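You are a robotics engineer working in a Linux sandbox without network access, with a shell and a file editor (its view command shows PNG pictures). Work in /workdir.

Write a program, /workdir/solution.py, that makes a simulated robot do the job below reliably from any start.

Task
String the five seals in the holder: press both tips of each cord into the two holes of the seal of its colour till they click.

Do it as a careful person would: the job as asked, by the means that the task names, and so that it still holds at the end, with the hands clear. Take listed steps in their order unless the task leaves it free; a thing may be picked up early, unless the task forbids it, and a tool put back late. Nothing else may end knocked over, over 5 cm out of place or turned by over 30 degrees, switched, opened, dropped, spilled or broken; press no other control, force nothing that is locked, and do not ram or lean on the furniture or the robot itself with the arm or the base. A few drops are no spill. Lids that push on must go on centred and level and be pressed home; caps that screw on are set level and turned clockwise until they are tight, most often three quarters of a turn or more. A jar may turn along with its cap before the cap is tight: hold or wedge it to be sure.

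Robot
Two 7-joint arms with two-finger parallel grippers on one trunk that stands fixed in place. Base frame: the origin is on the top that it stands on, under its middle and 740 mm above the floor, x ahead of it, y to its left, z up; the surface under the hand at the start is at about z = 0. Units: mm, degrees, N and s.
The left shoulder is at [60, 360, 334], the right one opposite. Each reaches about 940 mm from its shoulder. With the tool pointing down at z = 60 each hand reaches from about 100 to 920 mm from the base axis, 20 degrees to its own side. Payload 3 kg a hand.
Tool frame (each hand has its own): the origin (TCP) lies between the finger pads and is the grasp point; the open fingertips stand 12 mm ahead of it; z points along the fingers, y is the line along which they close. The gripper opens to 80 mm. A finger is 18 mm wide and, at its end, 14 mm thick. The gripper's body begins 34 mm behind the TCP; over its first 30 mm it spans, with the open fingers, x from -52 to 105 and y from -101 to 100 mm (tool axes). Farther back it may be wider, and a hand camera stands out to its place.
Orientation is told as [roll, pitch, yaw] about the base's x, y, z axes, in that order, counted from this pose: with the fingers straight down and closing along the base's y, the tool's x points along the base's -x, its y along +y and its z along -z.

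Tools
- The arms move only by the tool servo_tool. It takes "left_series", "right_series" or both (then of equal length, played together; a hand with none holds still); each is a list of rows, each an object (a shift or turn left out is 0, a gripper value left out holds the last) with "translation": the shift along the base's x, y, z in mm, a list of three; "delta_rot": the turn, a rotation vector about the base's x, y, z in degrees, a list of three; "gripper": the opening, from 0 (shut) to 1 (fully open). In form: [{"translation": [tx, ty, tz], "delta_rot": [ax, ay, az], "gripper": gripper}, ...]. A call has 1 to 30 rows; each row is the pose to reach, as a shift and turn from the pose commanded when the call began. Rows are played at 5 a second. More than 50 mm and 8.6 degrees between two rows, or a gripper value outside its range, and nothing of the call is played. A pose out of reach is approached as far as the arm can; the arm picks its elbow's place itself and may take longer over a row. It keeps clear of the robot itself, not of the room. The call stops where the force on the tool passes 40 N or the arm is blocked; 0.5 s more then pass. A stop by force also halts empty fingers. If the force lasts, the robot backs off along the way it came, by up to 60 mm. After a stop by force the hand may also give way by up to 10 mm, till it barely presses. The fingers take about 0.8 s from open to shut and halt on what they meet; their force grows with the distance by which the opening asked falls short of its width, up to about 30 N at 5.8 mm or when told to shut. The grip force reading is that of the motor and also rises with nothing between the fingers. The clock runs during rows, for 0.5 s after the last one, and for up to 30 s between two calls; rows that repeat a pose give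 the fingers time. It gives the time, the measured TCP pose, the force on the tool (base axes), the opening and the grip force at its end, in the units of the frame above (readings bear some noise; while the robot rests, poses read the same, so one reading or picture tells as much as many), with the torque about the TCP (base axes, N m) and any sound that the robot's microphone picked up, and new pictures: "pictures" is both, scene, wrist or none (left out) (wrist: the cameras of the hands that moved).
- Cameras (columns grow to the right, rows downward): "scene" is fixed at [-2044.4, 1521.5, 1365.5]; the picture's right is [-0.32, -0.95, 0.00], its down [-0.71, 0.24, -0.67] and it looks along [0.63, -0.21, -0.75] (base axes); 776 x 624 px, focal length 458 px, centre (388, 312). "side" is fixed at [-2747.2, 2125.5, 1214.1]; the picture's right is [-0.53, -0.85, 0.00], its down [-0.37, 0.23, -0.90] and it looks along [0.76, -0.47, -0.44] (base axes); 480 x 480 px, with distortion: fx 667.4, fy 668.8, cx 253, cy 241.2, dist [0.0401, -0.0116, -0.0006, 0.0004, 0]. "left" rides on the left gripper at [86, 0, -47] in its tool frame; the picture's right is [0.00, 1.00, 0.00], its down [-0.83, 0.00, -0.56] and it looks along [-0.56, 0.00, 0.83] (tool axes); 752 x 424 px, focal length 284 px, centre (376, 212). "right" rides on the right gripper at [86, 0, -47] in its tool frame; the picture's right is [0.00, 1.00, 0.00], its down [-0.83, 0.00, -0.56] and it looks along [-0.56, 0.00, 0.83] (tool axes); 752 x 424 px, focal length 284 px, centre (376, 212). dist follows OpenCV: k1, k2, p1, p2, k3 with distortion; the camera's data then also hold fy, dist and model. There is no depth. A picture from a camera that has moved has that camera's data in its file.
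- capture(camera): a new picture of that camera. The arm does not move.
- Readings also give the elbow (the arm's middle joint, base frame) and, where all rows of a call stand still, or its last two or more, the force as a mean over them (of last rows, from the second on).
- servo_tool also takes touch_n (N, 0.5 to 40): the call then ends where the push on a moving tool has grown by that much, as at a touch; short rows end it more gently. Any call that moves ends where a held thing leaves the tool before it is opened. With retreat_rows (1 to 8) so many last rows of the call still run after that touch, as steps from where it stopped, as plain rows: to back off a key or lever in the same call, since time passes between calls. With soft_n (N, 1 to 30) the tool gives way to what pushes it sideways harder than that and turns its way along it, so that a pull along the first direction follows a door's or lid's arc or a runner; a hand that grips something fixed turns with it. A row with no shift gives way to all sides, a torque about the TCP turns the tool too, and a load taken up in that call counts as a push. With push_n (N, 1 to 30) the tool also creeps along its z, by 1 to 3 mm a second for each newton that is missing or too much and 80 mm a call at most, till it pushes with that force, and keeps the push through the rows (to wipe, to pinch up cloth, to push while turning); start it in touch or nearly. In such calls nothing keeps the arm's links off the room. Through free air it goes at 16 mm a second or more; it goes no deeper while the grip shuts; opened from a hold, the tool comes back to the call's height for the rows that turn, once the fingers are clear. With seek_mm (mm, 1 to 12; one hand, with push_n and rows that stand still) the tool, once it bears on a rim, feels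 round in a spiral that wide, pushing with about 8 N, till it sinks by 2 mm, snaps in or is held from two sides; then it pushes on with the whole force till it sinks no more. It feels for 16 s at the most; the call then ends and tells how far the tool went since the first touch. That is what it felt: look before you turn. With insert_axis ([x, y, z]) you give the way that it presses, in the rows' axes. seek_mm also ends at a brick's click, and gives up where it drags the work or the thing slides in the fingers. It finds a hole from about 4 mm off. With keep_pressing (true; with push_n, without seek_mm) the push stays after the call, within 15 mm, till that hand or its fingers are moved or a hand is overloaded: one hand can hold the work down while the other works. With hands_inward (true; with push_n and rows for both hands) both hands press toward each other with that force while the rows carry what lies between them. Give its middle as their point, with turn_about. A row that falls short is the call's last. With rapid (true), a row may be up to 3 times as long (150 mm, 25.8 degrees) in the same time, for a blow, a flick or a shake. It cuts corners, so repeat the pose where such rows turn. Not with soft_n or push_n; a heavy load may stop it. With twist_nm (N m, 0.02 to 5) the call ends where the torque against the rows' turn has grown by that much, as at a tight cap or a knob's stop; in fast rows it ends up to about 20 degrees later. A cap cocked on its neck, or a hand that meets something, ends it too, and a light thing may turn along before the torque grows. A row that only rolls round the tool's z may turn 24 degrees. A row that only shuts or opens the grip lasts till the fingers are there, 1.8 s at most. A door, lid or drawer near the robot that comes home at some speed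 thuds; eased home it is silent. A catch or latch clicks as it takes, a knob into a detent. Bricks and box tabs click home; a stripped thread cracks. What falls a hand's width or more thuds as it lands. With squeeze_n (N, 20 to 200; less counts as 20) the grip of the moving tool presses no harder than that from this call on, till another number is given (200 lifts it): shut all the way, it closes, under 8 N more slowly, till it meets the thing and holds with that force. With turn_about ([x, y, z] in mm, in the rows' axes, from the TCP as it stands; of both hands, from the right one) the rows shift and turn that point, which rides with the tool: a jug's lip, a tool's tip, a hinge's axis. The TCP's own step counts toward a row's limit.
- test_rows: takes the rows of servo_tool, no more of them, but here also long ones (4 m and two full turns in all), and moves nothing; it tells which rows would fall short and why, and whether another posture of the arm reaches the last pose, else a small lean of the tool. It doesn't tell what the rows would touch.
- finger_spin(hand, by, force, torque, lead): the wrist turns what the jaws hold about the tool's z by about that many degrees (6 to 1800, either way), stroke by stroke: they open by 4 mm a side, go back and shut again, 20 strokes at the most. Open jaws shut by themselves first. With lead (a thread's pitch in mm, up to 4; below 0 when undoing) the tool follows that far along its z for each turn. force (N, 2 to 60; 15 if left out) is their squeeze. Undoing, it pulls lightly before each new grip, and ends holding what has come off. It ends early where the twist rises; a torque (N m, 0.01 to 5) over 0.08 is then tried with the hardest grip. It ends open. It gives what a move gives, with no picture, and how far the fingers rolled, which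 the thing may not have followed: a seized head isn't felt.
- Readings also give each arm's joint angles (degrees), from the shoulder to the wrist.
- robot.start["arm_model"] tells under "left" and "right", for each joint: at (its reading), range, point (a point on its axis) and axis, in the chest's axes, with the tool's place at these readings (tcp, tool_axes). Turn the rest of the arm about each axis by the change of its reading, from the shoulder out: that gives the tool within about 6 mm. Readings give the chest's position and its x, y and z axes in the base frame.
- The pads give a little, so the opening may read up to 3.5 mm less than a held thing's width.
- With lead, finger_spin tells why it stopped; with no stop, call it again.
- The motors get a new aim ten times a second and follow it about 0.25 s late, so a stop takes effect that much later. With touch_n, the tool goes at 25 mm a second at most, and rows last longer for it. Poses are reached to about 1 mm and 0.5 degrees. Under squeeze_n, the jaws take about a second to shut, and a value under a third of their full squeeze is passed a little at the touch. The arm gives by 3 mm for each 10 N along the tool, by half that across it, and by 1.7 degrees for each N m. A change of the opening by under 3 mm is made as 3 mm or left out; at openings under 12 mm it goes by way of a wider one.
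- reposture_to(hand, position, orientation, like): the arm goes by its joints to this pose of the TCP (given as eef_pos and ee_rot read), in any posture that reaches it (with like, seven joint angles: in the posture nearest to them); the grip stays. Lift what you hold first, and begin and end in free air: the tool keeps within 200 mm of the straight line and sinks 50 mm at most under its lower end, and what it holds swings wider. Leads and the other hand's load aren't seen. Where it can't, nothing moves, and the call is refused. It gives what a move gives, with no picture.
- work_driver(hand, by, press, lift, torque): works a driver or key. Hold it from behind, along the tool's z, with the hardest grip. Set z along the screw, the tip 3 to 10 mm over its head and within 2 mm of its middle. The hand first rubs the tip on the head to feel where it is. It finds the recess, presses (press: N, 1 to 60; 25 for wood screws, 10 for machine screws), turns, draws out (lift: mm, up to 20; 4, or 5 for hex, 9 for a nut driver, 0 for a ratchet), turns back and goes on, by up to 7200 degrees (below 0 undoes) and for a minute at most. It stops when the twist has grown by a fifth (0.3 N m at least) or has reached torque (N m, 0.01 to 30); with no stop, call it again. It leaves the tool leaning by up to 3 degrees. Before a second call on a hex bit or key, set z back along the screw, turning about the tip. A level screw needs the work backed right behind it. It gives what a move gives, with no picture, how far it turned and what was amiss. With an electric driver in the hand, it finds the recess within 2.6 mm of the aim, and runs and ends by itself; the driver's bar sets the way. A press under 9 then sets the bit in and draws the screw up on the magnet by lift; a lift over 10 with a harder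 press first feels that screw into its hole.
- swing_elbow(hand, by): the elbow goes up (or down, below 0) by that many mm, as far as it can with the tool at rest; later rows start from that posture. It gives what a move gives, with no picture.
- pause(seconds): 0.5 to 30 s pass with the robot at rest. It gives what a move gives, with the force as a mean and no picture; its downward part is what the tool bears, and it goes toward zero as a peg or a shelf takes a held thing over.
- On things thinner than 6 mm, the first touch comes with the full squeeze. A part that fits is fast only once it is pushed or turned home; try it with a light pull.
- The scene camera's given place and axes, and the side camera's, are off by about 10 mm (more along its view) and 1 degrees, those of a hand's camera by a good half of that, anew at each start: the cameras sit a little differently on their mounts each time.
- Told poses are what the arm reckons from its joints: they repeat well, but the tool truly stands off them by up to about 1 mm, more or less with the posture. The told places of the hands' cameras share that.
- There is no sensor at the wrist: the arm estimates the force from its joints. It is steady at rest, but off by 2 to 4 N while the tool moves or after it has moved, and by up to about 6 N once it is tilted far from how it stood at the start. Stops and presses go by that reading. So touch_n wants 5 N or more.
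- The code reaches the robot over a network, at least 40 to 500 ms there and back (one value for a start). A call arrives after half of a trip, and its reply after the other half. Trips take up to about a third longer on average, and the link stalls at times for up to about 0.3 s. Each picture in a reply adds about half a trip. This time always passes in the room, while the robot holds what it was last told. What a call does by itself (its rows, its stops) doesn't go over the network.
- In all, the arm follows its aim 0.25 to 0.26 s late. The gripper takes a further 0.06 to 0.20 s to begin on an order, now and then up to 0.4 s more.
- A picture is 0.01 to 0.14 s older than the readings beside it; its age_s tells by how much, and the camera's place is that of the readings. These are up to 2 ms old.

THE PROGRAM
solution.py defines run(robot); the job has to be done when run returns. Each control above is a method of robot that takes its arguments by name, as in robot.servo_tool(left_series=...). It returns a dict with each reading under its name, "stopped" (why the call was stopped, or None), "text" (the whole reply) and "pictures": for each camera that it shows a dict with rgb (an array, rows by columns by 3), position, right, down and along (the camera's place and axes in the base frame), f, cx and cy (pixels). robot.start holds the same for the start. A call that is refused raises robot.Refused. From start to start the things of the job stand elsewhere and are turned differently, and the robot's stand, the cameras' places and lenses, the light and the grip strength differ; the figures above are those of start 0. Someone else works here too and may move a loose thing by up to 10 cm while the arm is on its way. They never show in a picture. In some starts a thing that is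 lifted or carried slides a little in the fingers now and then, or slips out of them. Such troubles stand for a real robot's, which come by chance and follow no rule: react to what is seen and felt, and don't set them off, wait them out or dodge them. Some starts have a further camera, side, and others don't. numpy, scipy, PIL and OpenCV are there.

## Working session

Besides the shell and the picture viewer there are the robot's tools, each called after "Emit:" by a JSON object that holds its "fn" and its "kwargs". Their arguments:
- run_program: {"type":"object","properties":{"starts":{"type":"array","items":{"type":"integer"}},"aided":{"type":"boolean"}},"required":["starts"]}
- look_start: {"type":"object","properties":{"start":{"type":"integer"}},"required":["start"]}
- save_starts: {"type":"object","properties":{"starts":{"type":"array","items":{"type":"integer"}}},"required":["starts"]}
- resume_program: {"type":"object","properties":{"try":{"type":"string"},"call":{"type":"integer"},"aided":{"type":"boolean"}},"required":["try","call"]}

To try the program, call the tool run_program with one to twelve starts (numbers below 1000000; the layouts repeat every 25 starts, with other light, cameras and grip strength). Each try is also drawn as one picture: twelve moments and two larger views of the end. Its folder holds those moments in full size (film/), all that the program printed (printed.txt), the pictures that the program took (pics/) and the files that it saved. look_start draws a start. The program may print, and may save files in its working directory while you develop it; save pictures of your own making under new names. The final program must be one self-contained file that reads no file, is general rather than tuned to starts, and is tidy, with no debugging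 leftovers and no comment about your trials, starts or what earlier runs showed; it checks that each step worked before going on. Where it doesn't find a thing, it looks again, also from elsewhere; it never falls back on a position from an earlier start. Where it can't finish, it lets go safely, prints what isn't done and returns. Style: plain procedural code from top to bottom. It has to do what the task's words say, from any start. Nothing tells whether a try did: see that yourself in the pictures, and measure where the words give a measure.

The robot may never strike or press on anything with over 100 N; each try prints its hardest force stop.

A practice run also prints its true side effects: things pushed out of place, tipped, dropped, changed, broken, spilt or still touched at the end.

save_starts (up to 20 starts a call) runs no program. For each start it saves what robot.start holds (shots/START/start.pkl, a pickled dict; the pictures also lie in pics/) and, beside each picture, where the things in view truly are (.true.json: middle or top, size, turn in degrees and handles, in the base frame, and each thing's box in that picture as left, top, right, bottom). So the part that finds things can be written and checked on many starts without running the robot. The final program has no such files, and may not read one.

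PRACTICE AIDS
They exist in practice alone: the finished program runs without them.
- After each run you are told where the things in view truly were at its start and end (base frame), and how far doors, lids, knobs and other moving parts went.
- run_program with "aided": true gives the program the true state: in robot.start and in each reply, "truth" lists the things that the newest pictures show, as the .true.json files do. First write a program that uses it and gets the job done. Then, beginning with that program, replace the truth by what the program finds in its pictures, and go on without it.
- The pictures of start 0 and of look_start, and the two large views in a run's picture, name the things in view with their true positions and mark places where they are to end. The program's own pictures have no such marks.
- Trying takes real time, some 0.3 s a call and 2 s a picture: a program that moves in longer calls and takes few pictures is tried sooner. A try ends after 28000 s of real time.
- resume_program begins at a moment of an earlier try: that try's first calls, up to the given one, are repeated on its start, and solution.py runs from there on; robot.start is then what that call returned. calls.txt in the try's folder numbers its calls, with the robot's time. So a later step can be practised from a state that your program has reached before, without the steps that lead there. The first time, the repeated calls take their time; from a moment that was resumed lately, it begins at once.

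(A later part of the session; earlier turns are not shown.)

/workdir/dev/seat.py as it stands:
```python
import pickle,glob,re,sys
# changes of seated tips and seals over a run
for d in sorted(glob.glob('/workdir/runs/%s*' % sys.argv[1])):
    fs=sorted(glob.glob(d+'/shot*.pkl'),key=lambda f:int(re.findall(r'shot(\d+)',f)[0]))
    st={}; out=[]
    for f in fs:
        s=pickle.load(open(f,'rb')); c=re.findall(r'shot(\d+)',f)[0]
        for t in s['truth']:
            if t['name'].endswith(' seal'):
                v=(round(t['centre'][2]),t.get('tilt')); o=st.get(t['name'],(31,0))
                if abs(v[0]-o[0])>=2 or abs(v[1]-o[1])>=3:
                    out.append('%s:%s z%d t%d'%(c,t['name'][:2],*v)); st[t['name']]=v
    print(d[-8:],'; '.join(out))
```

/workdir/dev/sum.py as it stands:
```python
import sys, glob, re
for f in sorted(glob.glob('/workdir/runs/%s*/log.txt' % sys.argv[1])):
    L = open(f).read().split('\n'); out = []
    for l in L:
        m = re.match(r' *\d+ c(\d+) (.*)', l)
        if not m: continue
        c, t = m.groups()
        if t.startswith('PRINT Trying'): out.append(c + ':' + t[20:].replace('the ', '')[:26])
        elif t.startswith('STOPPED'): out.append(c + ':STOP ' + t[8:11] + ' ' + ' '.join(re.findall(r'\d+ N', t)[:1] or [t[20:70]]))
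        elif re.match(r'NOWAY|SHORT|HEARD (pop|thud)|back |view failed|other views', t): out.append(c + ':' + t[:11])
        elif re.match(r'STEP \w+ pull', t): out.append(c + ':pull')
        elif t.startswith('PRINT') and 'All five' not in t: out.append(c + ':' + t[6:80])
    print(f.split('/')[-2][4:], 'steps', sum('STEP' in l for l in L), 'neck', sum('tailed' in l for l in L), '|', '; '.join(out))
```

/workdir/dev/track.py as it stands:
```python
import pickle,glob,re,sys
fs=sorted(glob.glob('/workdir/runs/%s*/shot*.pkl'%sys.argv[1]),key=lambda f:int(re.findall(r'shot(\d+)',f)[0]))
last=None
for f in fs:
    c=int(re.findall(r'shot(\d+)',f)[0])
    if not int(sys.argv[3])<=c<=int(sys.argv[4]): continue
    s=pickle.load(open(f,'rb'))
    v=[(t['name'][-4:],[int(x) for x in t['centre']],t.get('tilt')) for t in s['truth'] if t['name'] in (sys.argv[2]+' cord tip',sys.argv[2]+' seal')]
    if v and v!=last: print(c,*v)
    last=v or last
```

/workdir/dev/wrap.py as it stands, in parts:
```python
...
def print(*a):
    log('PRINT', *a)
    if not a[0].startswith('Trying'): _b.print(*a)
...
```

Emit:
{"fn": "run_program", "kwargs": {"starts": [2,7,16,4,6,1,14,21,18,0,9,11], "aided": true}}

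```text
start 2: the program ran to its end; ended at 2068 s after 1483 calls; force stops 2, the hardest at 40 N; side effects: none; picture: runs/021_start2/film.png
truly, at the start (base frame, mm): green cord cone middle [556.0, -570.0, 84.0], turned -90.0 degrees; white cord cone middle [506.0, -690.0, 84.0], turned -90.0 degrees; seal chart middle [453.0, 5.0, 89.0], turned -67.0 degrees; gold seal middle [271.0, 10.0, 31.0], turned -90.0 degrees
truly, at the end (base frame, mm): red cord middle [260.0, 62.0, 68.0]; red cord tip middle [271.0, 80.0, 60.0], turned -65.0 degrees; red cord tip middle [271.0, 101.0, 60.0], turned 79.0 degrees; gold cord middle [293.0, 28.0, 64.0]; gold cord tip middle [271.0, 0.0, 60.0], turned 28.0 degrees; gold cord tip middle [271.0, 20.0, 60.0], turned 114.0 degrees; blue cord middle [254.0, -109.0, 59.0]; blue cord tip middle [271.0, -81.0, 60.0], turned 29.0 degrees; blue cord tip middle [271.0, -60.0, 60.0], turned 118.0 degrees; green cord middle [257.0, -166.0, 65.0]; green cord tip middle [271.0, -139.0, 60.0], turned -70.0 degrees; green cord tip middle [271.0, -160.0, 60.0], turned -55.0 degrees; white cord middle [262.0, -208.0, 61.0]; white cord tip middle [272.0, -220.0, 61.0], turned 56.0 degrees; white cord tip middle [271.0, -241.0, 60.0], turned 62.0 degrees; green cord cone middle [556.0, -570.0, 84.0], turned -90.0 degrees
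All five seals are strung.

start 7: the program ran to its end; ended at 1645 s after 1187 calls; force stops 1, the hardest at 69 N; side effects: none; picture: runs/021_start7/film.png
truly, at the start (base frame, mm): red cord middle [135.0, -199.0, 2.0]; red cord tip middle [176.0, -141.0, 4.0], turned -51.0 degrees; gold cord middle [59.0, 133.0, 2.0]; gold cord tip middle [129.0, 125.0, 4.0], turned -112.0 degrees; gold cord tip middle [114.0, 89.0, 4.0], turned -112.0 degrees; blue cord middle [47.0, -195.0, 2.0]; green cord middle [138.0, 62.0, 2.0]; white cord middle [124.0, -95.0, 2.0]; green cord cone middle [556.0, -570.0, 84.0], turned -90.0 degrees; white seal middle [271.0, -230.0, 31.0], turned -90.0 degrees; seal chart middle [406.0, 22.0, 89.0], turned -83.0 degrees; white cord cone middle [506.0, -690.0, 84.0], turned -90.0 degrees; green seal middle [271.0, -150.0, 31.0], turned -90.0 degrees; blue seal middle [271.0, -70.0, 31.0], turned -90.0 degrees; gold seal middle [271.0, 10.0, 31.0], turned -90.0 degrees; red seal middle [271.0, 90.0, 31.0], turned -90.0 degrees
truly, at the end (base frame, mm): red cord middle [238.0, 81.0, 53.0]; red cord tip middle [271.0, 101.0, 60.0], turned -158.0 degrees; red cord tip middle [271.0, 80.0, 60.0], turned -86.0 degrees; gold cord middle [248.0, 18.0, 41.0]; gold cord tip middle [271.0, -1.0, 60.0], turned 19.0 degrees; gold cord tip middle [271.0, 20.0, 60.0], turned 18.0 degrees; blue cord middle [238.0, -77.0, 61.0]; blue cord tip middle [271.0, -81.0, 60.0], turned 18.0 degrees; blue cord tip middle [271.0, -60.0, 60.0], turned 69.0 degrees; green cord middle [259.0, -186.0, 66.0]; green cord tip middle [272.0, -161.0, 60.0], turned 36.0 degrees; green cord tip middle [271.0, -140.0, 60.0], turned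 -107.0 degrees; white cord middle [246.0, -255.0, 60.0]; white cord tip middle [271.0, -220.0, 60.0], turned 34.0 degrees; white cord tip middle [271.0, -241.0, 60.0], turned -80.0 degrees; green cord cone middle [556.0, -570.0, 84.0], turned -90.0 degrees
All five seals are strung.

start 16: the program ran to its end; ended at 2173 s after 1637 calls; force stops 1, the hardest at 48 N; side effects: seal blue tipped; picture: runs/021_start16/film.png
truly, at the start (base frame, mm): seal chart middle [483.0, -58.0, 89.0], turned -111.0 degrees; green cord cone middle [556.0, -570.0, 84.0], turned -90.0 degrees; white cord cone middle [506.0, -690.0, 84.0], turned -90.0 degrees
truly, at the end (base frame, mm): red cord middle [235.0, 91.0, 63.0]; red cord tip middle [271.0, 100.0, 60.0], turned -32.0 degrees; red cord tip middle [271.0, 79.0, 60.0], turned 152.0 degrees; gold cord middle [244.0, 6.0, 52.0]; gold cord tip middle [271.0, 21.0, 60.0], turned 162.0 degrees; gold cord tip middle [271.0, 0.0, 60.0], turned -19.0 degrees; blue cord middle [185.0, -23.0, 5.0]; blue cord tip middle [130.0, -30.0, 5.0], turned -81.0 degrees; blue cord tip middle [122.0, -8.0, 5.0], turned -84.0 degrees; green cord middle [252.0, -153.0, 60.0]; green cord tip middle [271.0, -139.0, 60.0], turned -163.0 degrees; green cord tip middle [271.0, -160.0, 60.0], turned -27.0 degrees; white cord middle [257.0, -196.0, 66.0]; white cord tip middle [271.0, -240.0, 60.0], turned -63.0 degrees; white cord tip middle [271.0, -219.0, 60.0], turned -108.0 degrees; green cord cone middle [556.0, -570.0, 84.0], turned -90.0 degrees
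Not done: 1 blue tip(s) not in the seal.

start 4: the program ran to its end; ended at 1767 s after 1132 calls; force stops 0; side effects: none; picture: runs/021_start4/film.png
truly, at the start (base frame, mm): red cord middle [116.0, -116.0, 2.0]; blue cord middle [79.0, -180.0, 2.0]; seal chart middle [532.0, 30.0, 89.0], turned -95.0 degrees; green cord cone middle [556.0, -520.0, 84.0], turned -90.0 degrees; white seal middle [271.0, -180.0, 31.0], turned -90.0 degrees; green seal middle [271.0, -100.0, 31.0], turned -90.0 degrees; blue seal middle [271.0, -20.0, 31.0], turned -90.0 degrees; gold seal middle [271.0, 60.0, 31.0], turned -90.0 degrees; white cord cone middle [506.0, -640.0, 84.0], turned -90.0 degrees
truly, at the end (base frame, mm): red cord middle [256.0, 171.0, 64.0]; red cord tip middle [271.0, 150.0, 60.0], turned 97.0 degrees; red cord tip middle [271.0, 129.0, 60.0], turned 63.0 degrees; gold cord middle [281.0, 29.0, 67.0]; gold cord tip middle [271.0, 70.0, 61.0], turned 73.0 degrees; gold cord tip middle [271.0, 49.0, 60.0], turned 118.0 degrees; blue cord middle [297.0, -36.0, 47.0]; blue cord tip middle [271.0, -31.0, 60.0], turned -9.0 degrees; blue cord tip middle [271.0, -10.0, 60.0], turned 117.0 degrees; green cord middle [243.0, -111.0, 60.0]; green cord tip middle [271.0, -111.0, 60.0], turned -73.0 degrees; green cord tip middle [271.0, -90.0, 60.0], turned -161.0 degrees; white cord middle [239.0, -184.0, 63.0]; white cord tip middle [271.0, -191.0, 60.0], turned -62.0 degrees; white cord tip middle [271.0, -170.0, 61.0], turned 75.0 degrees; green cord cone middle [556.0, -520.0, 84.0], turned -90.0 degrees
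All five seals are strung.

start 6: the program ran to its end; ended at 2141 s after 1263 calls; force stops 3, the hardest at 40 N; side effects: none; picture: runs/021_start6/film.png
truly, at the start (base frame, mm): seal chart middle [442.0, 71.0, 89.0], turned -98.0 degrees; green cord cone middle [556.0, -520.0, 84.0], turned -90.0 degrees; red seal middle [271.0, 140.0, 31.0], turned -90.0 degrees; white cord cone middle [506.0, -640.0, 84.0], turned -90.0 degrees; blue seal middle [271.0, -20.0, 31.0], turned -90.0 degrees; green seal middle [271.0, -100.0, 31.0], turned -90.0 degrees; white seal middle [271.0, -180.0, 31.0], turned -90.0 degrees
truly, at the end (base frame, mm): red cord middle [243.0, 157.0, 62.0]; red cord tip middle [271.0, 130.0, 60.0], turned -117.0 degrees; red cord tip middle [271.0, 151.0, 60.0], turned -73.0 degrees; gold cord middle [238.0, 74.0, 64.0]; gold cord tip middle [271.0, 50.0, 60.0], turned -68.0 degrees; gold cord tip middle [271.0, 71.0, 60.0], turned -65.0 degrees; green cord middle [285.0, -75.0, 67.0]; green cord tip middle [271.0, -111.0, 60.0], turned 117.0 degrees; green cord tip middle [271.0, -90.0, 60.0], turned 124.0 degrees; white cord middle [290.0, -156.0, 64.0]; white cord tip middle [271.0, -191.0, 60.0], turned -100.0 degrees; white cord tip middle [271.0, -170.0, 60.0], turned 128.0 degrees; green cord cone middle [556.0, -520.0, 84.0], turned -90.0 degrees; box of seals middle [516.0, 550.0, 50.0], turned -85.0 degrees; white cord cone middle [506.0, -640.0, 84.0], turned -90.0 degrees
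All five seals are strung.

start 1: the program ran to its end; ended at 1510 s after 1142 calls; force stops 0; side effects: none; picture: runs/021_start1/film.png
truly, at the start (base frame, mm): seal chart middle [487.0, 49.0, 89.0], turned -66.0 degrees; green cord cone middle [556.0, -570.0, 84.0], turned -90.0 degrees; white seal middle [271.0, -230.0, 31.0], turned -90.0 degrees; white cord cone middle [506.0, -690.0, 84.0], turned -90.0 degrees; blue seal middle [271.0, -70.0, 31.0], turned -90.0 degrees; gold seal middle [271.0, 10.0, 31.0], turned -90.0 degrees; green seal middle [271.0, -150.0, 31.0], turned -90.0 degrees; red seal middle [271.0, 90.0, 31.0], turned -90.0 degrees
truly, at the end (base frame, mm): red cord middle [267.0, 121.0, 58.0]; red cord tip middle [271.0, 100.0, 60.0], turned 33.0 degrees; red cord tip middle [271.0, 79.0, 61.0], turned 73.0 degrees; gold cord middle [286.0, 5.0, 50.0]; gold cord tip middle [270.0, 20.0, 60.0], turned -66.0 degrees; gold cord tip middle [271.0, -1.0, 60.0], turned -107.0 degrees; blue cord middle [255.0, -95.0, 70.0]; blue cord tip middle [271.0, -59.0, 60.0], turned -74.0 degrees; blue cord tip middle [271.0, -80.0, 60.0], turned 11.0 degrees; green cord middle [269.0, -117.0, 65.0]; green cord tip middle [271.0, -160.0, 60.0], turned 151.0 degrees; green cord tip middle [271.0, -139.0, 65.0], turned 66.0 degrees; white cord middle [278.0, -197.0, 69.0]; white cord tip middle [271.0, -241.0, 60.0], turned -14.0 degrees; white cord tip middle [271.0, -220.0, 60.0], turned -153.0 degrees; green cord cone middle [556.0, -570.0, 84.0], turned -90.0 degrees
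All five seals are strung.

start 14: the program ran to its end; ended at 1481 s after 1105 calls; force stops 0; side effects: none; picture: runs/021_start14/film.png
truly, at the start (base frame, mm): seal chart middle [537.0, -71.0, 89.0], turned -92.0 degrees; blue seal middle [271.0, -70.0, 31.0], turned -90.0 degrees; green cord cone middle [556.0, -570.0, 84.0], turned -90.0 degrees; green seal middle [271.0, -150.0, 31.0], turned -90.0 degrees; white seal middle [271.0, -230.0, 31.0], turned -90.0 degrees; white cord cone middle [506.0, -690.0, 84.0], turned -90.0 degrees
truly, at the end (base frame, mm): red cord middle [260.0, 121.0, 58.0]; red cord tip middle [271.0, 80.0, 60.0], turned 121.0 degrees; red cord tip middle [271.0, 101.0, 61.0], turned 27.0 degrees; gold cord middle [260.0, 42.0, 67.0]; gold cord tip middle [271.0, 0.0, 61.0], turned -17.0 degrees; gold cord tip middle [271.0, 21.0, 60.0], turned -63.0 degrees; blue cord middle [235.0, -77.0, 59.0]; blue cord tip middle [271.0, -60.0, 60.0], turned -169.0 degrees; blue cord tip middle [271.0, -81.0, 60.0], turned -169.0 degrees; green cord middle [251.0, -119.0, 64.0]; green cord tip middle [271.0, -139.0, 60.0], turned -73.0 degrees; green cord tip middle [271.0, -160.0, 60.0], turned -163.0 degrees; white cord middle [302.0, -218.0, 63.0]; white cord tip middle [271.0, -220.0, 60.0], turned 166.0 degrees; white cord tip middle [271.0, -241.0, 60.0], turned 72.0 degrees; green cord cone middle [556.0, -570.0, 84.0], turned -90.0 degrees
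All five seals are strung.

start 21: the program ran to its end; ended at 1552 s after 1111 calls; force stops 0; side effects: none; picture: runs/021_start21/film.png
truly, at the start (base frame, mm): red cord middle [282.0, 30.0, 26.0]; gold cord middle [31.0, 85.0, 2.0]; blue cord middle [132.0, -88.0, 2.0]; green cord middle [132.0, 122.0, 2.0]; white cord middle [113.0, 56.0, 2.0]; seal chart middle [497.0, 166.0, 89.0], turned -80.0 degrees; red seal middle [271.0, 190.0, 31.0], turned -90.0 degrees; gold seal middle [271.0, 110.0, 31.0], turned -90.0 degrees; box of seals middle [516.0, 600.0, 50.0], turned -85.0 degrees; green seal middle [271.0, -50.0, 31.0], turned -90.0 degrees; blue seal middle [271.0, 30.0, 31.0], turned -90.0 degrees; white seal middle [271.0, -130.0, 31.0], turned -90.0 degrees
truly, at the end (base frame, mm): red cord middle [274.0, 207.0, 53.0]; red cord tip middle [271.0, 201.0, 60.0], turned -153.0 degrees; red cord tip middle [271.0, 180.0, 60.0], turned 161.0 degrees; gold cord middle [253.0, 79.0, 64.0]; gold cord tip middle [271.0, 100.0, 60.0], turned -79.0 degrees; gold cord tip middle [271.0, 120.0, 60.0], turned 18.0 degrees; blue cord middle [255.0, 49.0, 46.0]; blue cord tip middle [271.0, 19.0, 60.0], turned 27.0 degrees; blue cord tip middle [271.0, 40.0, 60.0], turned -108.0 degrees; green cord middle [260.0, -84.0, 63.0]; green cord tip middle [271.0, -61.0, 60.0], turned 70.0 degrees; green cord tip middle [271.0, -40.0, 60.0], turned 70.0 degrees; white cord middle [253.0, -152.0, 61.0]; white cord tip middle [271.0, -120.0, 60.0], turned -106.0 degrees; white cord tip middle [271.0, -141.0, 60.0], turned -152.0 degrees; green cord cone middle [556.0, -470.0, 84.0], turned -90.0 degrees
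All five seals are strung.

start 18: the program ran to its end; ended at 1567 s after 1246 calls; force stops 1, the hardest at 41 N; side effects: none; picture: runs/021_start18/film.png
truly, at the start (base frame, mm): seal chart middle [476.0, -17.0, 89.0], turned -100.0 degrees; box of seals middle [516.0, 600.0, 50.0], turned -85.0 degrees; red seal middle [271.0, 190.0, 31.0], turned -90.0 degrees; green seal middle [271.0, -50.0, 31.0], turned -90.0 degrees; white seal middle [271.0, -130.0, 31.0], turned -90.0 degrees; blue seal middle [271.0, 30.0, 31.0], turned -90.0 degrees; green cord cone middle [556.0, -470.0, 84.0], turned -90.0 degrees
truly, at the end (base frame, mm): red cord middle [279.0, 220.0, 51.0]; red cord tip middle [271.0, 180.0, 60.0], turned 152.0 degrees; red cord tip middle [271.0, 200.0, 60.0], turned -170.0 degrees; gold cord middle [256.0, 132.0, 51.0]; gold cord tip middle [271.0, 120.0, 61.0], turned -71.0 degrees; gold cord tip middle [271.0, 100.0, 60.0], turned -29.0 degrees; blue cord middle [243.0, 6.0, 57.0]; blue cord tip middle [271.0, 41.0, 60.0], turned -24.0 degrees; blue cord tip middle [271.0, 20.0, 61.0], turned -26.0 degrees; green cord middle [247.0, -74.0, 57.0]; green cord tip middle [271.0, -61.0, 60.0], turned 106.0 degrees; green cord tip middle [271.0, -40.0, 60.0], turned 58.0 degrees; white cord middle [236.0, -60.0, 41.0]; white cord tip middle [237.0, -10.0, 4.0], turned 50.0 degrees; white cord tip middle [271.0, -141.0, 60.0], turned -74.0 degrees; green cord cone middle [556.0, -470.0, 84.0], turned -90.0 degrees
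All five seals are strung.

start 0: the program ran to its end; ended at 1946 s after 1299 calls; force stops 1, the hardest at 42 N; side effects: none; picture: runs/021_start0/film.png
truly, at the start (base frame, mm): seal chart middle [434.0, -86.0, 89.0], turned -72.0 degrees; gold seal middle [271.0, 110.0, 31.0], turned -90.0 degrees; box of seals middle [516.0, 600.0, 50.0], turned -85.0 degrees; green seal middle [271.0, -50.0, 31.0], turned -90.0 degrees; white seal middle [271.0, -130.0, 31.0], turned -90.0 degrees; blue seal middle [271.0, 30.0, 31.0], turned -90.0 degrees
truly, at the end (base frame, mm): red cord middle [233.0, 193.0, 64.0]; red cord tip middle [271.0, 200.0, 60.0], turned -81.0 degrees; red cord tip middle [271.0, 179.0, 60.0], turned -165.0 degrees; gold cord middle [242.0, 125.0, 56.0]; gold cord tip middle [271.0, 99.0, 60.0], turned -59.0 degrees; gold cord tip middle [271.0, 120.0, 60.0], turned 118.0 degrees; blue cord middle [303.0, 12.0, 63.0]; blue cord tip middle [271.0, 19.0, 60.0], turned 100.0 degrees; blue cord tip middle [270.0, 40.0, 60.0], turned 65.0 degrees; green cord middle [284.0, -40.0, 74.0]; green cord tip middle [271.0, -40.0, 60.0], turned -117.0 degrees; green cord tip middle [271.0, -61.0, 60.0], turned -33.0 degrees; white cord middle [283.0, -118.0, 72.0]; white cord tip middle [271.0, -141.0, 60.0], turned 29.0 degrees; white cord tip middle [271.0, -120.0, 60.0], turned 72.0 degrees; green cord cone middle [556.0, -470.0, 84.0], turned -90.0 degrees
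All five seals are strung.

start 9: the program ran to its end; ended at 1259 s after 994 calls; force stops 0; side effects: none; picture: runs/021_start9/film.png
truly, at the start (base frame, mm): seal chart middle [489.0, -19.0, 89.0], turned -86.0 degrees; white seal middle [271.0, -130.0, 31.0], turned -90.0 degrees; green cord cone middle [556.0, -470.0, 84.0], turned -90.0 degrees; green seal middle [271.0, -50.0, 31.0], turned -90.0 degrees; box of seals middle [516.0, 600.0, 50.0], turned -85.0 degrees; red seal middle [271.0, 190.0, 31.0], turned -90.0 degrees; blue seal middle [271.0, 30.0, 31.0], turned -90.0 degrees
truly, at the end (base frame, mm): red cord middle [235.0, 197.0, 64.0]; red cord tip middle [271.0, 201.0, 60.0], turned -126.0 degrees; red cord tip middle [271.0, 180.0, 61.0], turned -162.0 degrees; gold cord middle [296.0, 138.0, 71.0]; gold cord tip middle [271.0, 120.0, 60.0], turned -63.0 degrees; blue cord middle [253.0, 58.0, 65.0]; green cord middle [290.0, -23.0, 53.0]; green cord tip middle [271.0, -61.0, 60.0], turned -163.0 degrees; green cord tip middle [271.0, -40.0, 60.0], turned 106.0 degrees; white cord middle [236.0, -125.0, 62.0]; white cord tip middle [272.0, -141.0, 60.0], turned -63.0 degrees; white cord tip middle [272.0, -120.0, 60.0], turned -156.0 degrees; green cord cone middle [556.0, -470.0, 84.0], turned -90.0 degrees; white cord cone middle [506.0, -590.0, 84.0], turned -90.0 degrees; box of seals middle [516.0, 600.0, 50.0], turned -85.0 degrees
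All five seals are strung.

start 11: the program ran to its end; ended at 1599 s after 1164 calls; force stops 0; side effects: none; picture: runs/021_start11/film.png
truly, at the start (base frame, mm): seal chart middle [443.0, 32.0, 89.0], turned -76.0 degrees; box of seals middle [516.0, 600.0, 50.0], turned -85.0 degrees; green cord cone middle [556.0, -470.0, 84.0], turned -90.0 degrees; green seal middle [271.0, -50.0, 31.0], turned -90.0 degrees; blue seal middle [271.0, 30.0, 31.0], turned -90.0 degrees
truly, at the end (base frame, mm): red cord middle [241.0, 179.0, 51.0]; red cord tip middle [271.0, 179.0, 60.0], turned -65.0 degrees; red cord tip middle [271.0, 200.0, 60.0], turned -55.0 degrees; gold cord middle [259.0, 87.0, 48.0]; gold cord tip middle [271.0, 100.0, 60.0], turned -71.0 degrees; gold cord tip middle [271.0, 121.0, 60.0], turned -160.0 degrees; blue cord middle [258.0, -2.0, 63.0]; blue cord tip middle [271.0, 19.0, 60.0], turned 122.0 degrees; blue cord tip middle [271.0, 40.0, 60.0], turned 27.0 degrees; green cord middle [260.0, -87.0, 66.0]; green cord tip middle [271.0, -61.0, 60.0], turned 35.0 degrees; green cord tip middle [271.0, -40.0, 61.0], turned -61.0 degrees; white cord middle [262.0, -160.0, 60.0]; white cord tip middle [271.0, -140.0, 60.0], turned -74.0 degrees; white cord tip middle [271.0, -119.0, 60.0], turned 18.0 degrees; green cord cone middle [556.0, -470.0, 84.0], turned -90.0 degrees
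All five seals are strung.
```

```bash
cd /workdir && python3 dev/sum.py 021 | cut -c1-700; grep "gaps green" runs/021_start1/log.txt | cut -c1-200; sed -n '/STEP white/,$p' runs/021_start18/log.txt | grep -v "views\|REFUSED\|held\|holes" | tail -42 | cut -c1-170
```

```text
start0 steps 36 neck 0 | 784:pull; 834:something lies under finge; 852:something lies under finge; 859:pull; 912:something lies under finge; 932:something lies under finge; 940:pull; 978:pull; 1000:STOP ser 42 N; 1028:pull; 1043:white cord cannot be taken; 1049:pull
start1 steps 27 neck 3 | 188:FAKE gold 0; 338:FAKE red 0; 594:FAKE green 1; 797:FAKE blue 1; 859:SHORT row 7; 980:a red tip is not home.; 1016:a gold tip is not home.; 1055:a blue tip is not home.
start11 steps 24 neck 5 | 68:other views; 87:SHORT row 4; 87:hand fell short of its aim; 152:other views; 157:SHORT row 1; 157:view failed; 160:view failed; 235:FAKE white 1; 274:STOP ser topped in row 8 (left hand): the arm was blocked (; 409:FAKE blue 1; 552:FAKE green 1; 660:FAKE red 0; 837:FAKE gold 1; 913:a red tip is not home.; 924:STOP ser topped in row 1 (right hand): the held thing left ; 953:a gold tip is not home.; 960:STOP ser topped in row 1 (right hand): the held thing left ; 989:a blue tip is not home.; 1026:a green tip is not home.; 1063:a white tip is not home.
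start14 steps 27 neck 2 | 117:FAKE red 0; 540:FAKE gold 1; 571:NOWAY right; 571:arm finds no way to its ne; 720:other views; 982:a red tip is not home.; 1018:a gold tip is not home.
start16 steps 42 neck 0 | 42:pull; 156:pull; 337:pull; 529:pull; 534:SHORT row 4; 534:view failed; 789:pull; 794:SHORT row 3; 794:view failed; 1013:pull; 1150:blue tip did not find its ; 1175:something lies under finge; 1191:something lies under finge; 1211:other views; 1222:fingers missed blue tip.; 1229:pull; 1258:STOP ser 48 N; 1275:something lies under finge; 1287:pull; 1330:other views; 1340:something lies under finge; 1365:fingers missed blue tip.; 1371:pull; 1407:pull; 1456:something lies under finge; 1463:pull; 1502:pull; 1551:something lies under finge; 1613:Not done: 1 blue tip(s) not in the seal.
start18 steps 26 neck 7 | 112:FAKE white 0; 137:other views; 196:STOP ser 41 N; 256:a white tip is not home.; 368:FAKE blue 0; 587:FAKE green 1; 767:FAKE gold 1; 1020:FAKE red 1; 1049:a red tip is not home.; 1088:a gold tip is not home.; 1127:a blue tip is not home.; 1162:a green tip is not home.
start2 steps 37 neck 2 | 36:pull; 150:pull; 182:STOP ser 40 N; 344:pull; 591:pull; 658:HEARD pop; 681:a green tip is not in its ; 787:SHORT row 4; 787:hand fell short of its aim; 790:SHORT row 4; 846:pull; 873:something lies under finge; 915:something lies under finge; 1047:pull; 1069:STOP ser 40 N
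start21 steps 24 neck 4 | 197:FAKE red 1; 245:FAKE blue 0; 665:FAKE white 1; 717:other views; 736:arm finds no way to its ne; 795:FAKE gold 0; 897:a red tip is not home.; 911:STOP ser topped in row 1 (right hand): the held thing left ; 941:a gold tip is not home.; 980:a blue tip is not home.; 987:STOP ser topped in row 1 (right hand): the held thing left ; 1026:a white tip is not home.
start4 steps 28 neck 0 | 35:pull; 65:HEARD thud; 173:pull; 396:pull; 592:pull; 772:pull; 963:pull
start6 steps 32 neck 0 | 33:pull; 55:STOP ser 40 N; 196:pull; 247:other views; 278:other views; 286:something lies under finge; 394:pull; 636:pull; 828:pull; 848:STOP ser 40 N; 1044:pull; 1107:STOP ser 40 N
start7 steps 29 neck 0 | 36:pull; 152:pull; 179:STOP ser 69 N; 373:pull; 397:hand fell short of its aim; 581:pull; 595:view failed; 782:pull; 807:hand fell short of its aim; 895:other views; 908:STOP rep  stopped (left hand): the arm was blocked (arm nea; 908:arm was stopped on its way; 996:pull
start9 steps 26 neck 0 | 227:fingers missed red tip.; 266:other views
1445 c1092 gaps green right -22 133 2 [([0.53, 0.41], '[0.5 0.1 0.5'), ([0.5, 0.57], '[0.5 0.1 5.')]
1250 c993 open -o -- -- -- --
1250 c993 survey 0 re(106,189,160)
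1250 c993 STEP red press right [106.3 189.7   4. ] (45, 0, 0) 0
1258 c1000 fit [107.5 190.4   6.5] 158 1 T-me [-0.5 -0.4 -2.5] yaw -112.0 tilt 90
1266 c1008 gripped 0.5 [0.2 0.1 0.4] 6.5  3.4:1 2.5:1 2.3:3 2.3:7
1269 c1011 press 1 33 44
1280 c1020 PRINT FAKE red 1
1283 c1023 above 0 0 [271.5 200.4  54.2] T-me [-0.6 -0.1 -1.2] yaw -170.0 tilt 1
1289 c1030 probe 2  4.7:3 3.5:5 3.2:6 2.7:9 1.9:12 1.7:14
1289 c1030 pushed True d[0.1 0.2] f[ 2. -4.] 
1303 c1039 open -- -- -- -- --
1303 c1039 survey 0 
1319 c1049 gaps red right -42 133 2 [([1.0, 0.7], '[-0.5  0.6  0.3'), ([0.54, 0.75], '[-0.5  0.6  5.3]')]
1319 c1049 PRINT Trying again: a red tip is not home.
1341 c1063 tail 0 0 [ 0.9 -0.3  6. ]  10.5:-0 10.0:1 9.8:3 9.9:6 T-me [-0.5  0.6  5.3] yaw -170.0 tilt 0 0.0
1346 c1071 HEARD snap
1348 c1073 tailed True d[ 0.7 -0.3] f[-0. -0.]  9.9:6 9.8:8 9.7:12 9.7:14 9.4:16 8.7:18 7.1:17 5.3:17 T-me [-0.5  0.6  0.3] yaw -170.0 tilt 0 0.0
1369 c1088 gaps gold right 22 133 2 [([0.77, 0.64], '[-0.5  0.4  0.3'), ([0.51, 0.77], '[-0.5  0.3  4.3')]
1369 c1088 PRINT Trying again: a gold tip is not home.
1392 c1104 tail 0 0 [0.  0.1 5.3]  10.8:0 9.9:-0 9.4:2 9.2:4 9.0:8 T-me [-0.5  0.3  4.3] yaw -70.0 tilt 1 0.8
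1396 c1110 HEARD snap
1398 c1112 tailed True d[ 0.3 -0.2] f[-0. -0.]  9.2:6 9.1:9 9.0:12 8.1:15 7.4:16 5.7:16 T-me [-0.5  0.3  1.3] yaw -70.0 tilt 3 0.8
1418 c1127 gaps blue right 22 112 2 [([0.86, 1.05], '[-0.3  0.3  2.3'), ([0.77, 0.72], '[-0.3  0.2  0.3')]
1418 c1127 PRINT Trying again: a blue tip is not home.
1438 c1144 tail 0 0 [ 0.  -0.   2.4]  10.9:0 9.6:-0 7.9:-0 7.2:3 7.0:5 6.4:7 T-me [-1.3  0.3  1.3] yaw -26.0 tilt 1 0.0
1438 c1145 HEARD snap
1440 c1147 tailed True d[0.3 0.2] f[ 1. -0.]  5.9:5 T-me [-0.3  0.3  1.3] yaw -26.0 tilt 1 0.0
1460 c1162 gaps green right 42 133 2 [([0.94, 0.72], '[-0.7 -0.2  0.3'), ([0.68, 0.99], '[-0.7 -0.3  4.')]
1460 c1162 PRINT Trying again: a green tip is not home.
1478 c1177 tail 0 0 [0.  0.3 4.7]  10.6:-1 9.1:-1 8.9:1 8.6:7 T-me [-1.7 -0.3  4.3] yaw 58.0 tilt 0 0.0
1480 c1181 HEARD snap
1482 c1183 tailed True d[ 0.  -0.9] f[ 0. -1.]  8.7:5 8.5:9 6.0:7 4.5:8 T-me [-0.7 -0.3  0.3] yaw 58.0 tilt 2 0.0
1502 c1198 gaps white right 42 133 2 [([0.21, 0.24], '[ 5.8 -3.9  0.3'), ([0.23, 0.21], '[  5.8 -25.1   0.3')]
1510 c1202 open -- -- -- -- --
1510 c1202 survey 0 
1524 c1212 gaps red right -42 133 2 [([0.97, 0.71], '[-0.5  0.6  0.3'), ([0.91, 0.7], '[-0.5 -0.4  0.3]')]
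1534 c1221 gaps gold right -42 133 2 [([0.78, 0.57], '[-0.5  0.4  0.3'), ([0.71, 0.59], '[-0.5 -0.7  1.3')]
1544 c1230 gaps blue right 42 133 2 [([0.93, 0.93], '[-0.3  0.3  1.3'), ([0.93, 0.73], '[-0.3  0.2  0.3')]
1554 c1239 gaps green right 42 133 2 [([0.93, 0.77], '[-0.7 -0.2  0.3'), ([0.96, 0.73], '[-0.7 -0.3  0.')]
1561 c1243 open -- -- -- -- --
1561 c1243 survey 0 
1567 c1246 PRINT All five seals are strung.
```

```bash
cd /workdir && awk '{c=substr($2,2)+0} c>=105 && c<=330' runs/021_start18/log.txt | grep -v "views\|REFUSED" | cut -c1-190 | head -40; python3 dev/track.py 021_start18 white 110 260 | cut -c1-200
```

```text
 156 c112 held 0.5 0.25 brass 1.00 T-me [-0.5  0.4  0.3] yaw -73.0 tilt 0
 156 c112 PRINT FAKE white 0
 158 c115 holes [ 271.7 -130.7   54.2] -0.6 [[271.0, -130.0, 31.0]]
 158 c115 above 0 0 [ 271.4 -140.7   54.2] T-me [-0.3 -0.  -0.5] yaw -73.0 tilt 0
 164 c122 probe 1  4.7:2 3.4:4 2.3:6 1.6:7 0.9:10 -0.2:14
 164 c122 pushed True d[0.3 0.2] f[ 0. -1.] 
 179 c131 open oo oo oo oo -o
 179 c131 survey 0 wh(120,-122,180)
 179 c131 STEP white press right [ 120. -122.    4.] (45, 0, 0) 0
 185 c137 fit [ 120.5 -123.1   -6.1] -177 -7 T-me [-1.5 -0.9 10.1] yaw 90.0 tilt 90
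 191 c141 fit [ 120.2 -121.5    0.3] -178 -5 T-me [-1.2 -2.5  3.7] yaw 90.0 tilt 90
 203 c149 gripped 0.2 [0.1 0.1 0.2] 6.5  3.5:1 2.4:2 2.0:4
 206 c152 held 0.5 0.5 brass 1.00 T-me [-1.  -0.8 -0.4] yaw 92.0 tilt 90
 206 c152 press 1 40 48
 217 c161 held 0.25 0.0 brass 1.00 T-me [-0.5  0.5 -0.7] yaw -28.0 tilt 1
 220 c164 holes [ 271.4 -130.2   54.2] -4.2 [[271.0, -130.0, 31.0]]
 220 c164 above 0 0 [ 268.4 -116.6   54.2] T-me [-0.8  0.4  0.3] yaw -28.0 tilt 1
 223 c168 probe 1  3.8:2 3.9:6 3.8:13
 226 c172 holes [ 268.4 -127.2   54.2] -3.2 [[271.0, -130.0, 31.0]]
 226 c172 above -1.8 0 [ 266.1 -114.4   54.2] T-me [-0.8  0.4  0.4] yaw -28.0 tilt 1
 230 c177 probe 2  4.0:2 4.1:6 4.1:12 3.7:15
 233 c181 holes [ 266.2 -124.9   54.2] 0.6 [[271.0, -130.0, 31.0]]
 233 c181 above 1.8 0 [ 266.6 -114.8   54.2] T-me [-0.3  0.7 -0.5] yaw -28.0 tilt 0
 237 c186 probe 1  3.3:1 2.5:2 0.8:2 -1.5:2
 244 c195 pushed False d[-0.1  0.1] f[-7. -1.]  4.1:1 2.6:2 1.6:5 1.5:10 1.4:14 1.3:21 1.2:25 0.6:28 0.5:35
 244 c196 STOPPED servo_tool stopped in row 3 (right hand): the force on the tool passed its limit at 41 N (the reading
 261 c213 tail 0 12 [-0.2 -0.4 -2.5]  10.8:0 9.4:0 8.5:1 6.7:1 5.2:0 4.1:1 2.1:-1 0.3:-0 -0.6:-0 T-me [  5.8 -24.1   4.3] yaw -73.0 tilt 0 0.0
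 263 c216 tailed False d[0.4 0.3] f[-0. -1.]  -0.4:0 T-me [  5.8 -24.1   4.3] yaw -73.0 tilt 0 0.0
 278 c234 tail 0 0 [ 0.2 -0.3 -2.8]  11.2:0 9.0:2 8.2:1 6.5:0 4.7:0 3.8:1 2.3:1 0.8:1 -1.1:-0 T-me [  5.8 -24.1   4.3] yaw -73.0 tilt 0 0.0
 280 c237 tailed False d[ 0.2 -0.2] f[ 1. -1.]  -0.7:-1 T-me [  5.8 -24.1   4.3] yaw -73.0 tilt 0 0.0
 294 c246 open oo oo oo oo --
 294 c246 survey 0 re(209,-30,-30)(212,-89,130) go(161,199,-30)(142,165,-30) bl(199,-164,29)(179,-130,29) gr(193,131,-30)(176,96,-30)
 309 c256 gaps white right -42 133 2 [([0.35, 0.51], '[ 5.8 -2.9  4.3'), ([0.2, 0.26], '[  5.8 -24.1   4.3')]
 309 c256 PRINT Trying again: a white tip is not home.
 337 c273 tail 0 0 [ 0.1 -0.4  5. ]  11.0:-2 9.6:-2 8.9:0 8.9:4 T-me [ 2.8 -2.9  4.3] yaw -74.0 tilt 8 0.6
 344 c283 HEARD snap
 346 c285 tailed True d[0.4 0.1] f[ 2. -2.]  9.0:2 8.8:6 8.4:8 8.3:10 8.2:14 8.1:16 7.9:18 6.4:18 5.9:20 4.0:20 T-me [ 2.8 -2.9  0.3] yaw -73.0 tilt 8 0.4
 356 c293 open oo oo oo oo --
 356 c293 survey 0 re(208,-29,-30)(211,-89,130) go(161,199,-30)(142,166,-30) bl(196,-165,29)(178,-130,29) gr(177,95,-30)(192,131,-30)
 356 c293 choices [('red', 10.7), ('gold', 6.6), ('blue', 3.0), ('green', 4.0)]
112 (' tip', [119, -121, 4], 90) (' tip', [271, -141, 93], 0) ('seal', [271, -130, 31], 0)
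115 (' tip', [119, -121, 4], 90) (' tip', [272, -141, 72], 0) ('seal', [271, -130, 31], 0)
131 (' tip', [119, -121, 4], 90) (' tip', [271, -140, 64], 1)
134 (' tip', [119, -121, 4], 90) (' tip', [271, -140, 64], 1) ('seal', [271, -130, 31], 0)
137 (' tip', [119, -124, 4], 90) (' tip', [271, -140, 64], 1) ('seal', [271, -130, 31], 0)
152 (' tip', [118, -123, 48], 90) (' tip', [271, -140, 64], 1) ('seal', [271, -130, 31], 0)
158 (' tip', [271, -120, 121], 1) (' tip', [271, -140, 64], 1) ('seal', [271, -130, 31], 0)
161 (' tip', [271, -119, 93], 1) (' tip', [271, -140, 64], 1) ('seal', [271, -130, 31], 0)
164 (' tip', [271, -119, 73], 1) (' tip', [271, -140, 64], 1) ('seal', [271, -130, 31], 0)
172 (' tip', [268, -115, 73], 1) (' tip', [271, -140, 64], 0) ('seal', [271, -130, 31], 0)
181 (' tip', [264, -115, 73], 0) (' tip', [271, -140, 64], 0) ('seal', [271, -130, 31], 0)
213 (' tip', [231, -108, 6], 72) (' tip', [271, -140, 64], 0) ('seal', [271, -130, 31], 0)
246 (' tip', [231, -108, 6], 72) (' tip', [271, -140, 64], 0)
252 (' tip', [231, -108, 6], 72) (' tip', [271, -140, 64], 0) ('seal', [271, -130, 31], 0)
```

```bash
cd /workdir && awk '{c=substr($2,2)+0} c>=1010 && c<=1100' runs/021_start16/log.txt | grep -v "views\|REFUSED" | cut -c1-220 | head -20; python3 dev/track.py 021_start16 blue 1010 1100 | cut -c1-200; grep -h "pinch" runs/021_*/log.txt | wc -l; grep -B3 -A2 "69 N" runs/021_start7/log.txt | cut -c1-200
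```

```text
1357 c1013 open -- -- -o -- --
1357 c1013 survey 0 bl(127,-65,180)
1357 c1013 STEP blue pull 0
1381 c1029 fit [130.8 -63.1   3.6] -180 -1 T-me [-0.8 -0.9  0.4] yaw -90.0 tilt 90
1381 c1029 stretches 4 [([154.0, -64.0, 4.0], 1.1), ([164.0, -68.0, 4.0], 2.1), ([171.0, -70.0, 7.0], 3.1), ([178.0, -72.0, 4.0], 3.6), ([186.0, -75.0, 4.0], 4.5), ([195.0, -76.0, 4.0], 5.4)]
1381 c1029 pinch left [154.5 -64.5   4. ] [-1.   0.2  0. ] (25, 0, 0) 2.7
1391 c1035 gripped 0.4 [ 0.9 -0.1  0.8] 0.0  2.2:4 2.2:9
1394 c1038 lay [162.8 -42.    4. ] 165 0.8 True False
1408 c1048 open -- -- -o -- --
1408 c1048 survey 0 bl(201,-45,180)
1408 c1048 STEP blue move left [201. -45.   4.] (-15, 0, 0) 1.7
1416 c1055 fit [202.1 -43.9   5.6] -175 -4 T-me [-0.1 -0.1 -1.6] yaw -85.0 tilt 90
1422 c1059 gripped 0.6 [-0.4  0.6  0.5] 6.8 
1424 c1060 lay [ 119.5 -140.6    4. ] -180 1.2 False False
1439 c1072 open -- -- -o -- --
1439 c1072 survey 0 bl(111,-134,-170)
1439 c1072 STEP blue press left [ 111.9 -134.9    4. ] (45, 0, 0) 0
1446 c1079 fit [ 116.6 -132.9    7.9] -178 -2 T-me [-1.6 -0.1 -3.9] yaw -89.0 tilt 90
1456 c1088 gripped -1.7 [ 0.6  0.2 -1.4] 6.5  3.4:1 2.2:1 1.2:1 0.1:2 0.1:5
1458 c1091 held 0.0 0.25 brass 1.00 T-me [-1.4 -0.6 -2.4] yaw -87.0 tilt 90
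1013 (' tip', [130, -64, 4], 90) (' tip', [271, -81, 60], 1)
1019 (' tip', [130, -64, 4], 90) (' tip', [271, -81, 60], 1) ('seal', [271, -70, 31], 0)
1038 (' tip', [148, -61, 19], 10) (' tip', [271, -81, 60], 1) ('seal', [271, -70, 31], 0)
1048 (' tip', [202, -44, 4], 90) (' tip', [271, -81, 60], 0)
1052 (' tip', [202, -44, 4], 90) (' tip', [271, -81, 60], 0) ('seal', [271, -70, 31], 0)
1072 (' tip', [115, -133, 4], 90) (' tip', [271, -81, 60], 0)
1076 (' tip', [115, -133, 4], 90) (' tip', [271, -81, 60], 0) ('seal', [271, -70, 31], 0)
1079 (' tip', [115, -133, 4], 90) (' tip', [271, -81, 60], 0)
1091 (' tip', [114, -133, 49], 90) (' tip', [271, -81, 60], 0)
1097 (' tip', [270, -60, 120], 1) (' tip', [271, -81, 60], 0) ('seal', [271, -70, 31], 0)
1100 (' tip', [270, -60, 91], 1) (' tip', [271, -81, 60], 0) ('seal', [271, -70, 31], 0)
41
 268 c171 fit [131.6   0.5   4.3] -180 -2 T-me [-0.6 -0.5 -0.3] yaw 90.0 tilt 90
 268 c171 stretches 4 [([151.0, 1.0, 4.0], 0.7), ([160.0, 2.0, 2.0], 1.5), ([169.0, 4.0, 2.0], 2.4), ([178.0, 5.0, 1.0], 3.3), ([192.0, 6.0, 1.0], 4.6), ([200.0, 8.0, 1.0], 5.5)]
 268 c171 pinch right [151.    0.5   4. ] [-1.  -0.1  0.3] (0, 180, 0) 1.1
 281 c179 STOPPED servo_tool stopped in row 1 (right hand): the force on the tool passed its limit at 69 N (the reading
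 282 c179 gripped -0.1 [ 0.7 -0.7  1. ] 4.6  2.0:-2 1.8:1 1.7:5
 285 c182 lay [150.  -19.2   4. ] -166 1.3 True False
```

```bash
cd /workdir && awk '{c=substr($2,2)+0} c>=1091 && c<=1345' runs/021_start16/log.txt | grep -v "views\|REFUSED\|open\|stretches" | cut -c1-160 | head -48; python3 dev/seat.py 021_start16; grep -h " holes " runs/02[01]_*/log.txt | python3 -c "
import sys,re,numpy as np
E=[]
for l in sys.stdin:
    v=list(map(float,re.findall(r'-?\d+\.?\d*',l.split('holes')[1])))
    E.append(v[3])
E=np.array(E); print(len(E), np.sort(np.abs(E))[-25:])"; grep -H " holes " runs/02[01]_*/log.txt | awk '{for(i=1;i<=NF;i++) if ($i ~ /\]$/ && !d) {x=$(i+1); d=1}; d=0; if (x>1.7||x<-1.7) print}' | cut -c6-130
```

```text
1458 c1091 held 0.0 0.25 brass 1.00 T-me [-1.4 -0.6 -2.4] yaw -87.0 tilt 90
1458 c1091 press 1 33 36
1470 c1100 held -0.25 0.25 brass 1.00 T-me [-1.1  0.2 -2.5] yaw 54.0 tilt 1
1472 c1103 holes [271.3 -70.3  54.1] 0.4 [[271.0, -70.0, 31.0]]
1472 c1103 above 0 0 [271.6 -60.1  54.1] T-me [-1.3 -0.3 -2.4] yaw 54.0 tilt 1
1477 c1109 probe 0  5.3:2 4.5:4 3.8:6 2.9:10 2.1:12
1480 c1113 holes [271.6 -70.6  54.1] 0.2 [[272.0, -70.0, 37.0]]
1480 c1113 above -1.8 0 [271.7 -60.2  54.1] T-me [-1.5  0.6 -2.6] yaw 54.0 tilt 3
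1485 c1119 probe 0  4.3:2 2.9:2 2.3:4 2.2:10 2.1:13
1488 c1123 holes [271.7 -70.7  54.1] -0.2 [[270.0, -71.0, 37.0]]
1488 c1123 above 1.8 0 [271.6 -60.1  54.1] T-me [-1.4 -0.  -1.7] yaw 55.0 tilt 1
1492 c1128 probe -3  5.5:2 3.4:1 2.2:6 2.1:10
1495 c1132 holes [271.6 -70.6  54.1] 0.0 [[272.0, -69.0, 38.0]]
1495 c1132 above -3.6 0 [271.6 -60.1  54.1] T-me [-1.3  0.2 -2. ] yaw 55.0 tilt 1
1500 c1138 probe 0  5.5:5 3.7:5 2.4:5 2.4:9 2.3:12
1502 c1142 holes [271.6 -70.6  54.1] -0.2 [[270.0, -71.0, 37.0]]
1502 c1142 above 3.6 0 [271.4 -59.9  54.1] T-me [-0.6  0.4 -2. ] yaw 56.0 tilt 2
1507 c1148 probe -1  6.4:7 3.9:6 3.0:6 2.0:10 1.9:12
1510 c1150 PRINT Trying again: the blue tip did not find its hole.
1510 c1150 lay [132.4 -40.8   4. ] -180 0.6 False False
1531 c1165 survey 0 bl(130,-38,180)
1531 c1165 STEP blue move left [130. -38.   4.] (0, 180, 0) 7.9
1541 c1172 fit [133.5 -37.8   6.7] 179 6 T-me [-1.5 -0.2 -1.7] yaw -84.0 tilt 94
1546 c1175 high 8.900000000000002 
1546 c1175 PRINT Trying again: something lies under the fingers.
1555 c1182 survey 0 bl(130,-37,180)
1555 c1182 STEP blue move left [130. -37.   4.] (40, 0, 0) 11.7
1562 c1188 fit [134.1 -36.    7.6] -179 0 T-me [-2.1 -0.  -2.6] yaw -85.0 tilt 93
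1566 c1191 high 7.222378195393409 
1566 c1191 PRINT Trying again: something lies under the fingers.
1578 c1203 survey 2 bl(131,-32,180)
1578 c1203 STEP blue move left [131. -32.   4.] (-15, 180, -25) 19.4
1596 c1216 fit [132.7 -36.2   9.3] -179 -4 T-me [-1.7  1.2 -3.3] yaw -93.0 tilt 87
1606 c1222 gripped 7.7 [-0.1  0.2  8.4] 0.0 
1606 c1222 PRINT Trying again: the fingers missed the blue tip.
1616 c1229 survey 0 bl(128,-35,180)
1616 c1229 STEP blue pull 20
1641 c1244 fit [132.6 -34.7   4.2] 180 1 T-me [-2.6 -0.3  0.8] yaw -85.0 tilt 93
1641 c1244 pinch left [158.5 -22.5  22. ] [-1.   0.1  0.3] (0, 180, 0) 8.2
1651 c1251 gripped -1.8 [ 0.2  0.8 -1.8] 0.0  1.9:2 1.2:2 -0.0:2
1654 c1254 lay [151.5 -70.7   4. ] -180 0.8 True False
1662 c1258 STOPPED servo_tool stopped in row 1 (left hand): the force on the tool passed its limit at 48 N (the readings
1672 c1265 survey 0 bl(128,-35,180)
1672 c1265 STEP blue move left [128. -35.   4.] (40, 0, 0) 23.0
1681 c1272 fit [132.5 -34.3   7.3] 179 2 T-me [-2.5 -0.7 -2.3] yaw -85.0 tilt 93
1686 c1275 high 7.222378195393409 
1686 c1275 PRINT Trying again: something lies under the fingers.
1697 c1287 survey 2 bl(130,-29,-170)
_start16 648:gr z37 t2; 694:gr z31 t0; 1113:bl z37 t3; 1169:bl z5 t90
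250 [0.8 0.8 0.8 0.8 0.8 0.8 0.8 0.8 0.8 0.8 0.8 0.8 0.8 0.8 0.8 0.8 0.8 1.
 1.  1.  1.  1.  1.2 3.2 4.2]
021_start18/log.txt: 220 c164 holes [ 271.4 -130.2   54.2] -4.2 [[271.0, -130.0, 31.0]]
021_start18/log.txt: 226 c172 holes [ 268.4 -127.2   54.2] -3.2 [[271.0, -130.0, 31.0]]
```

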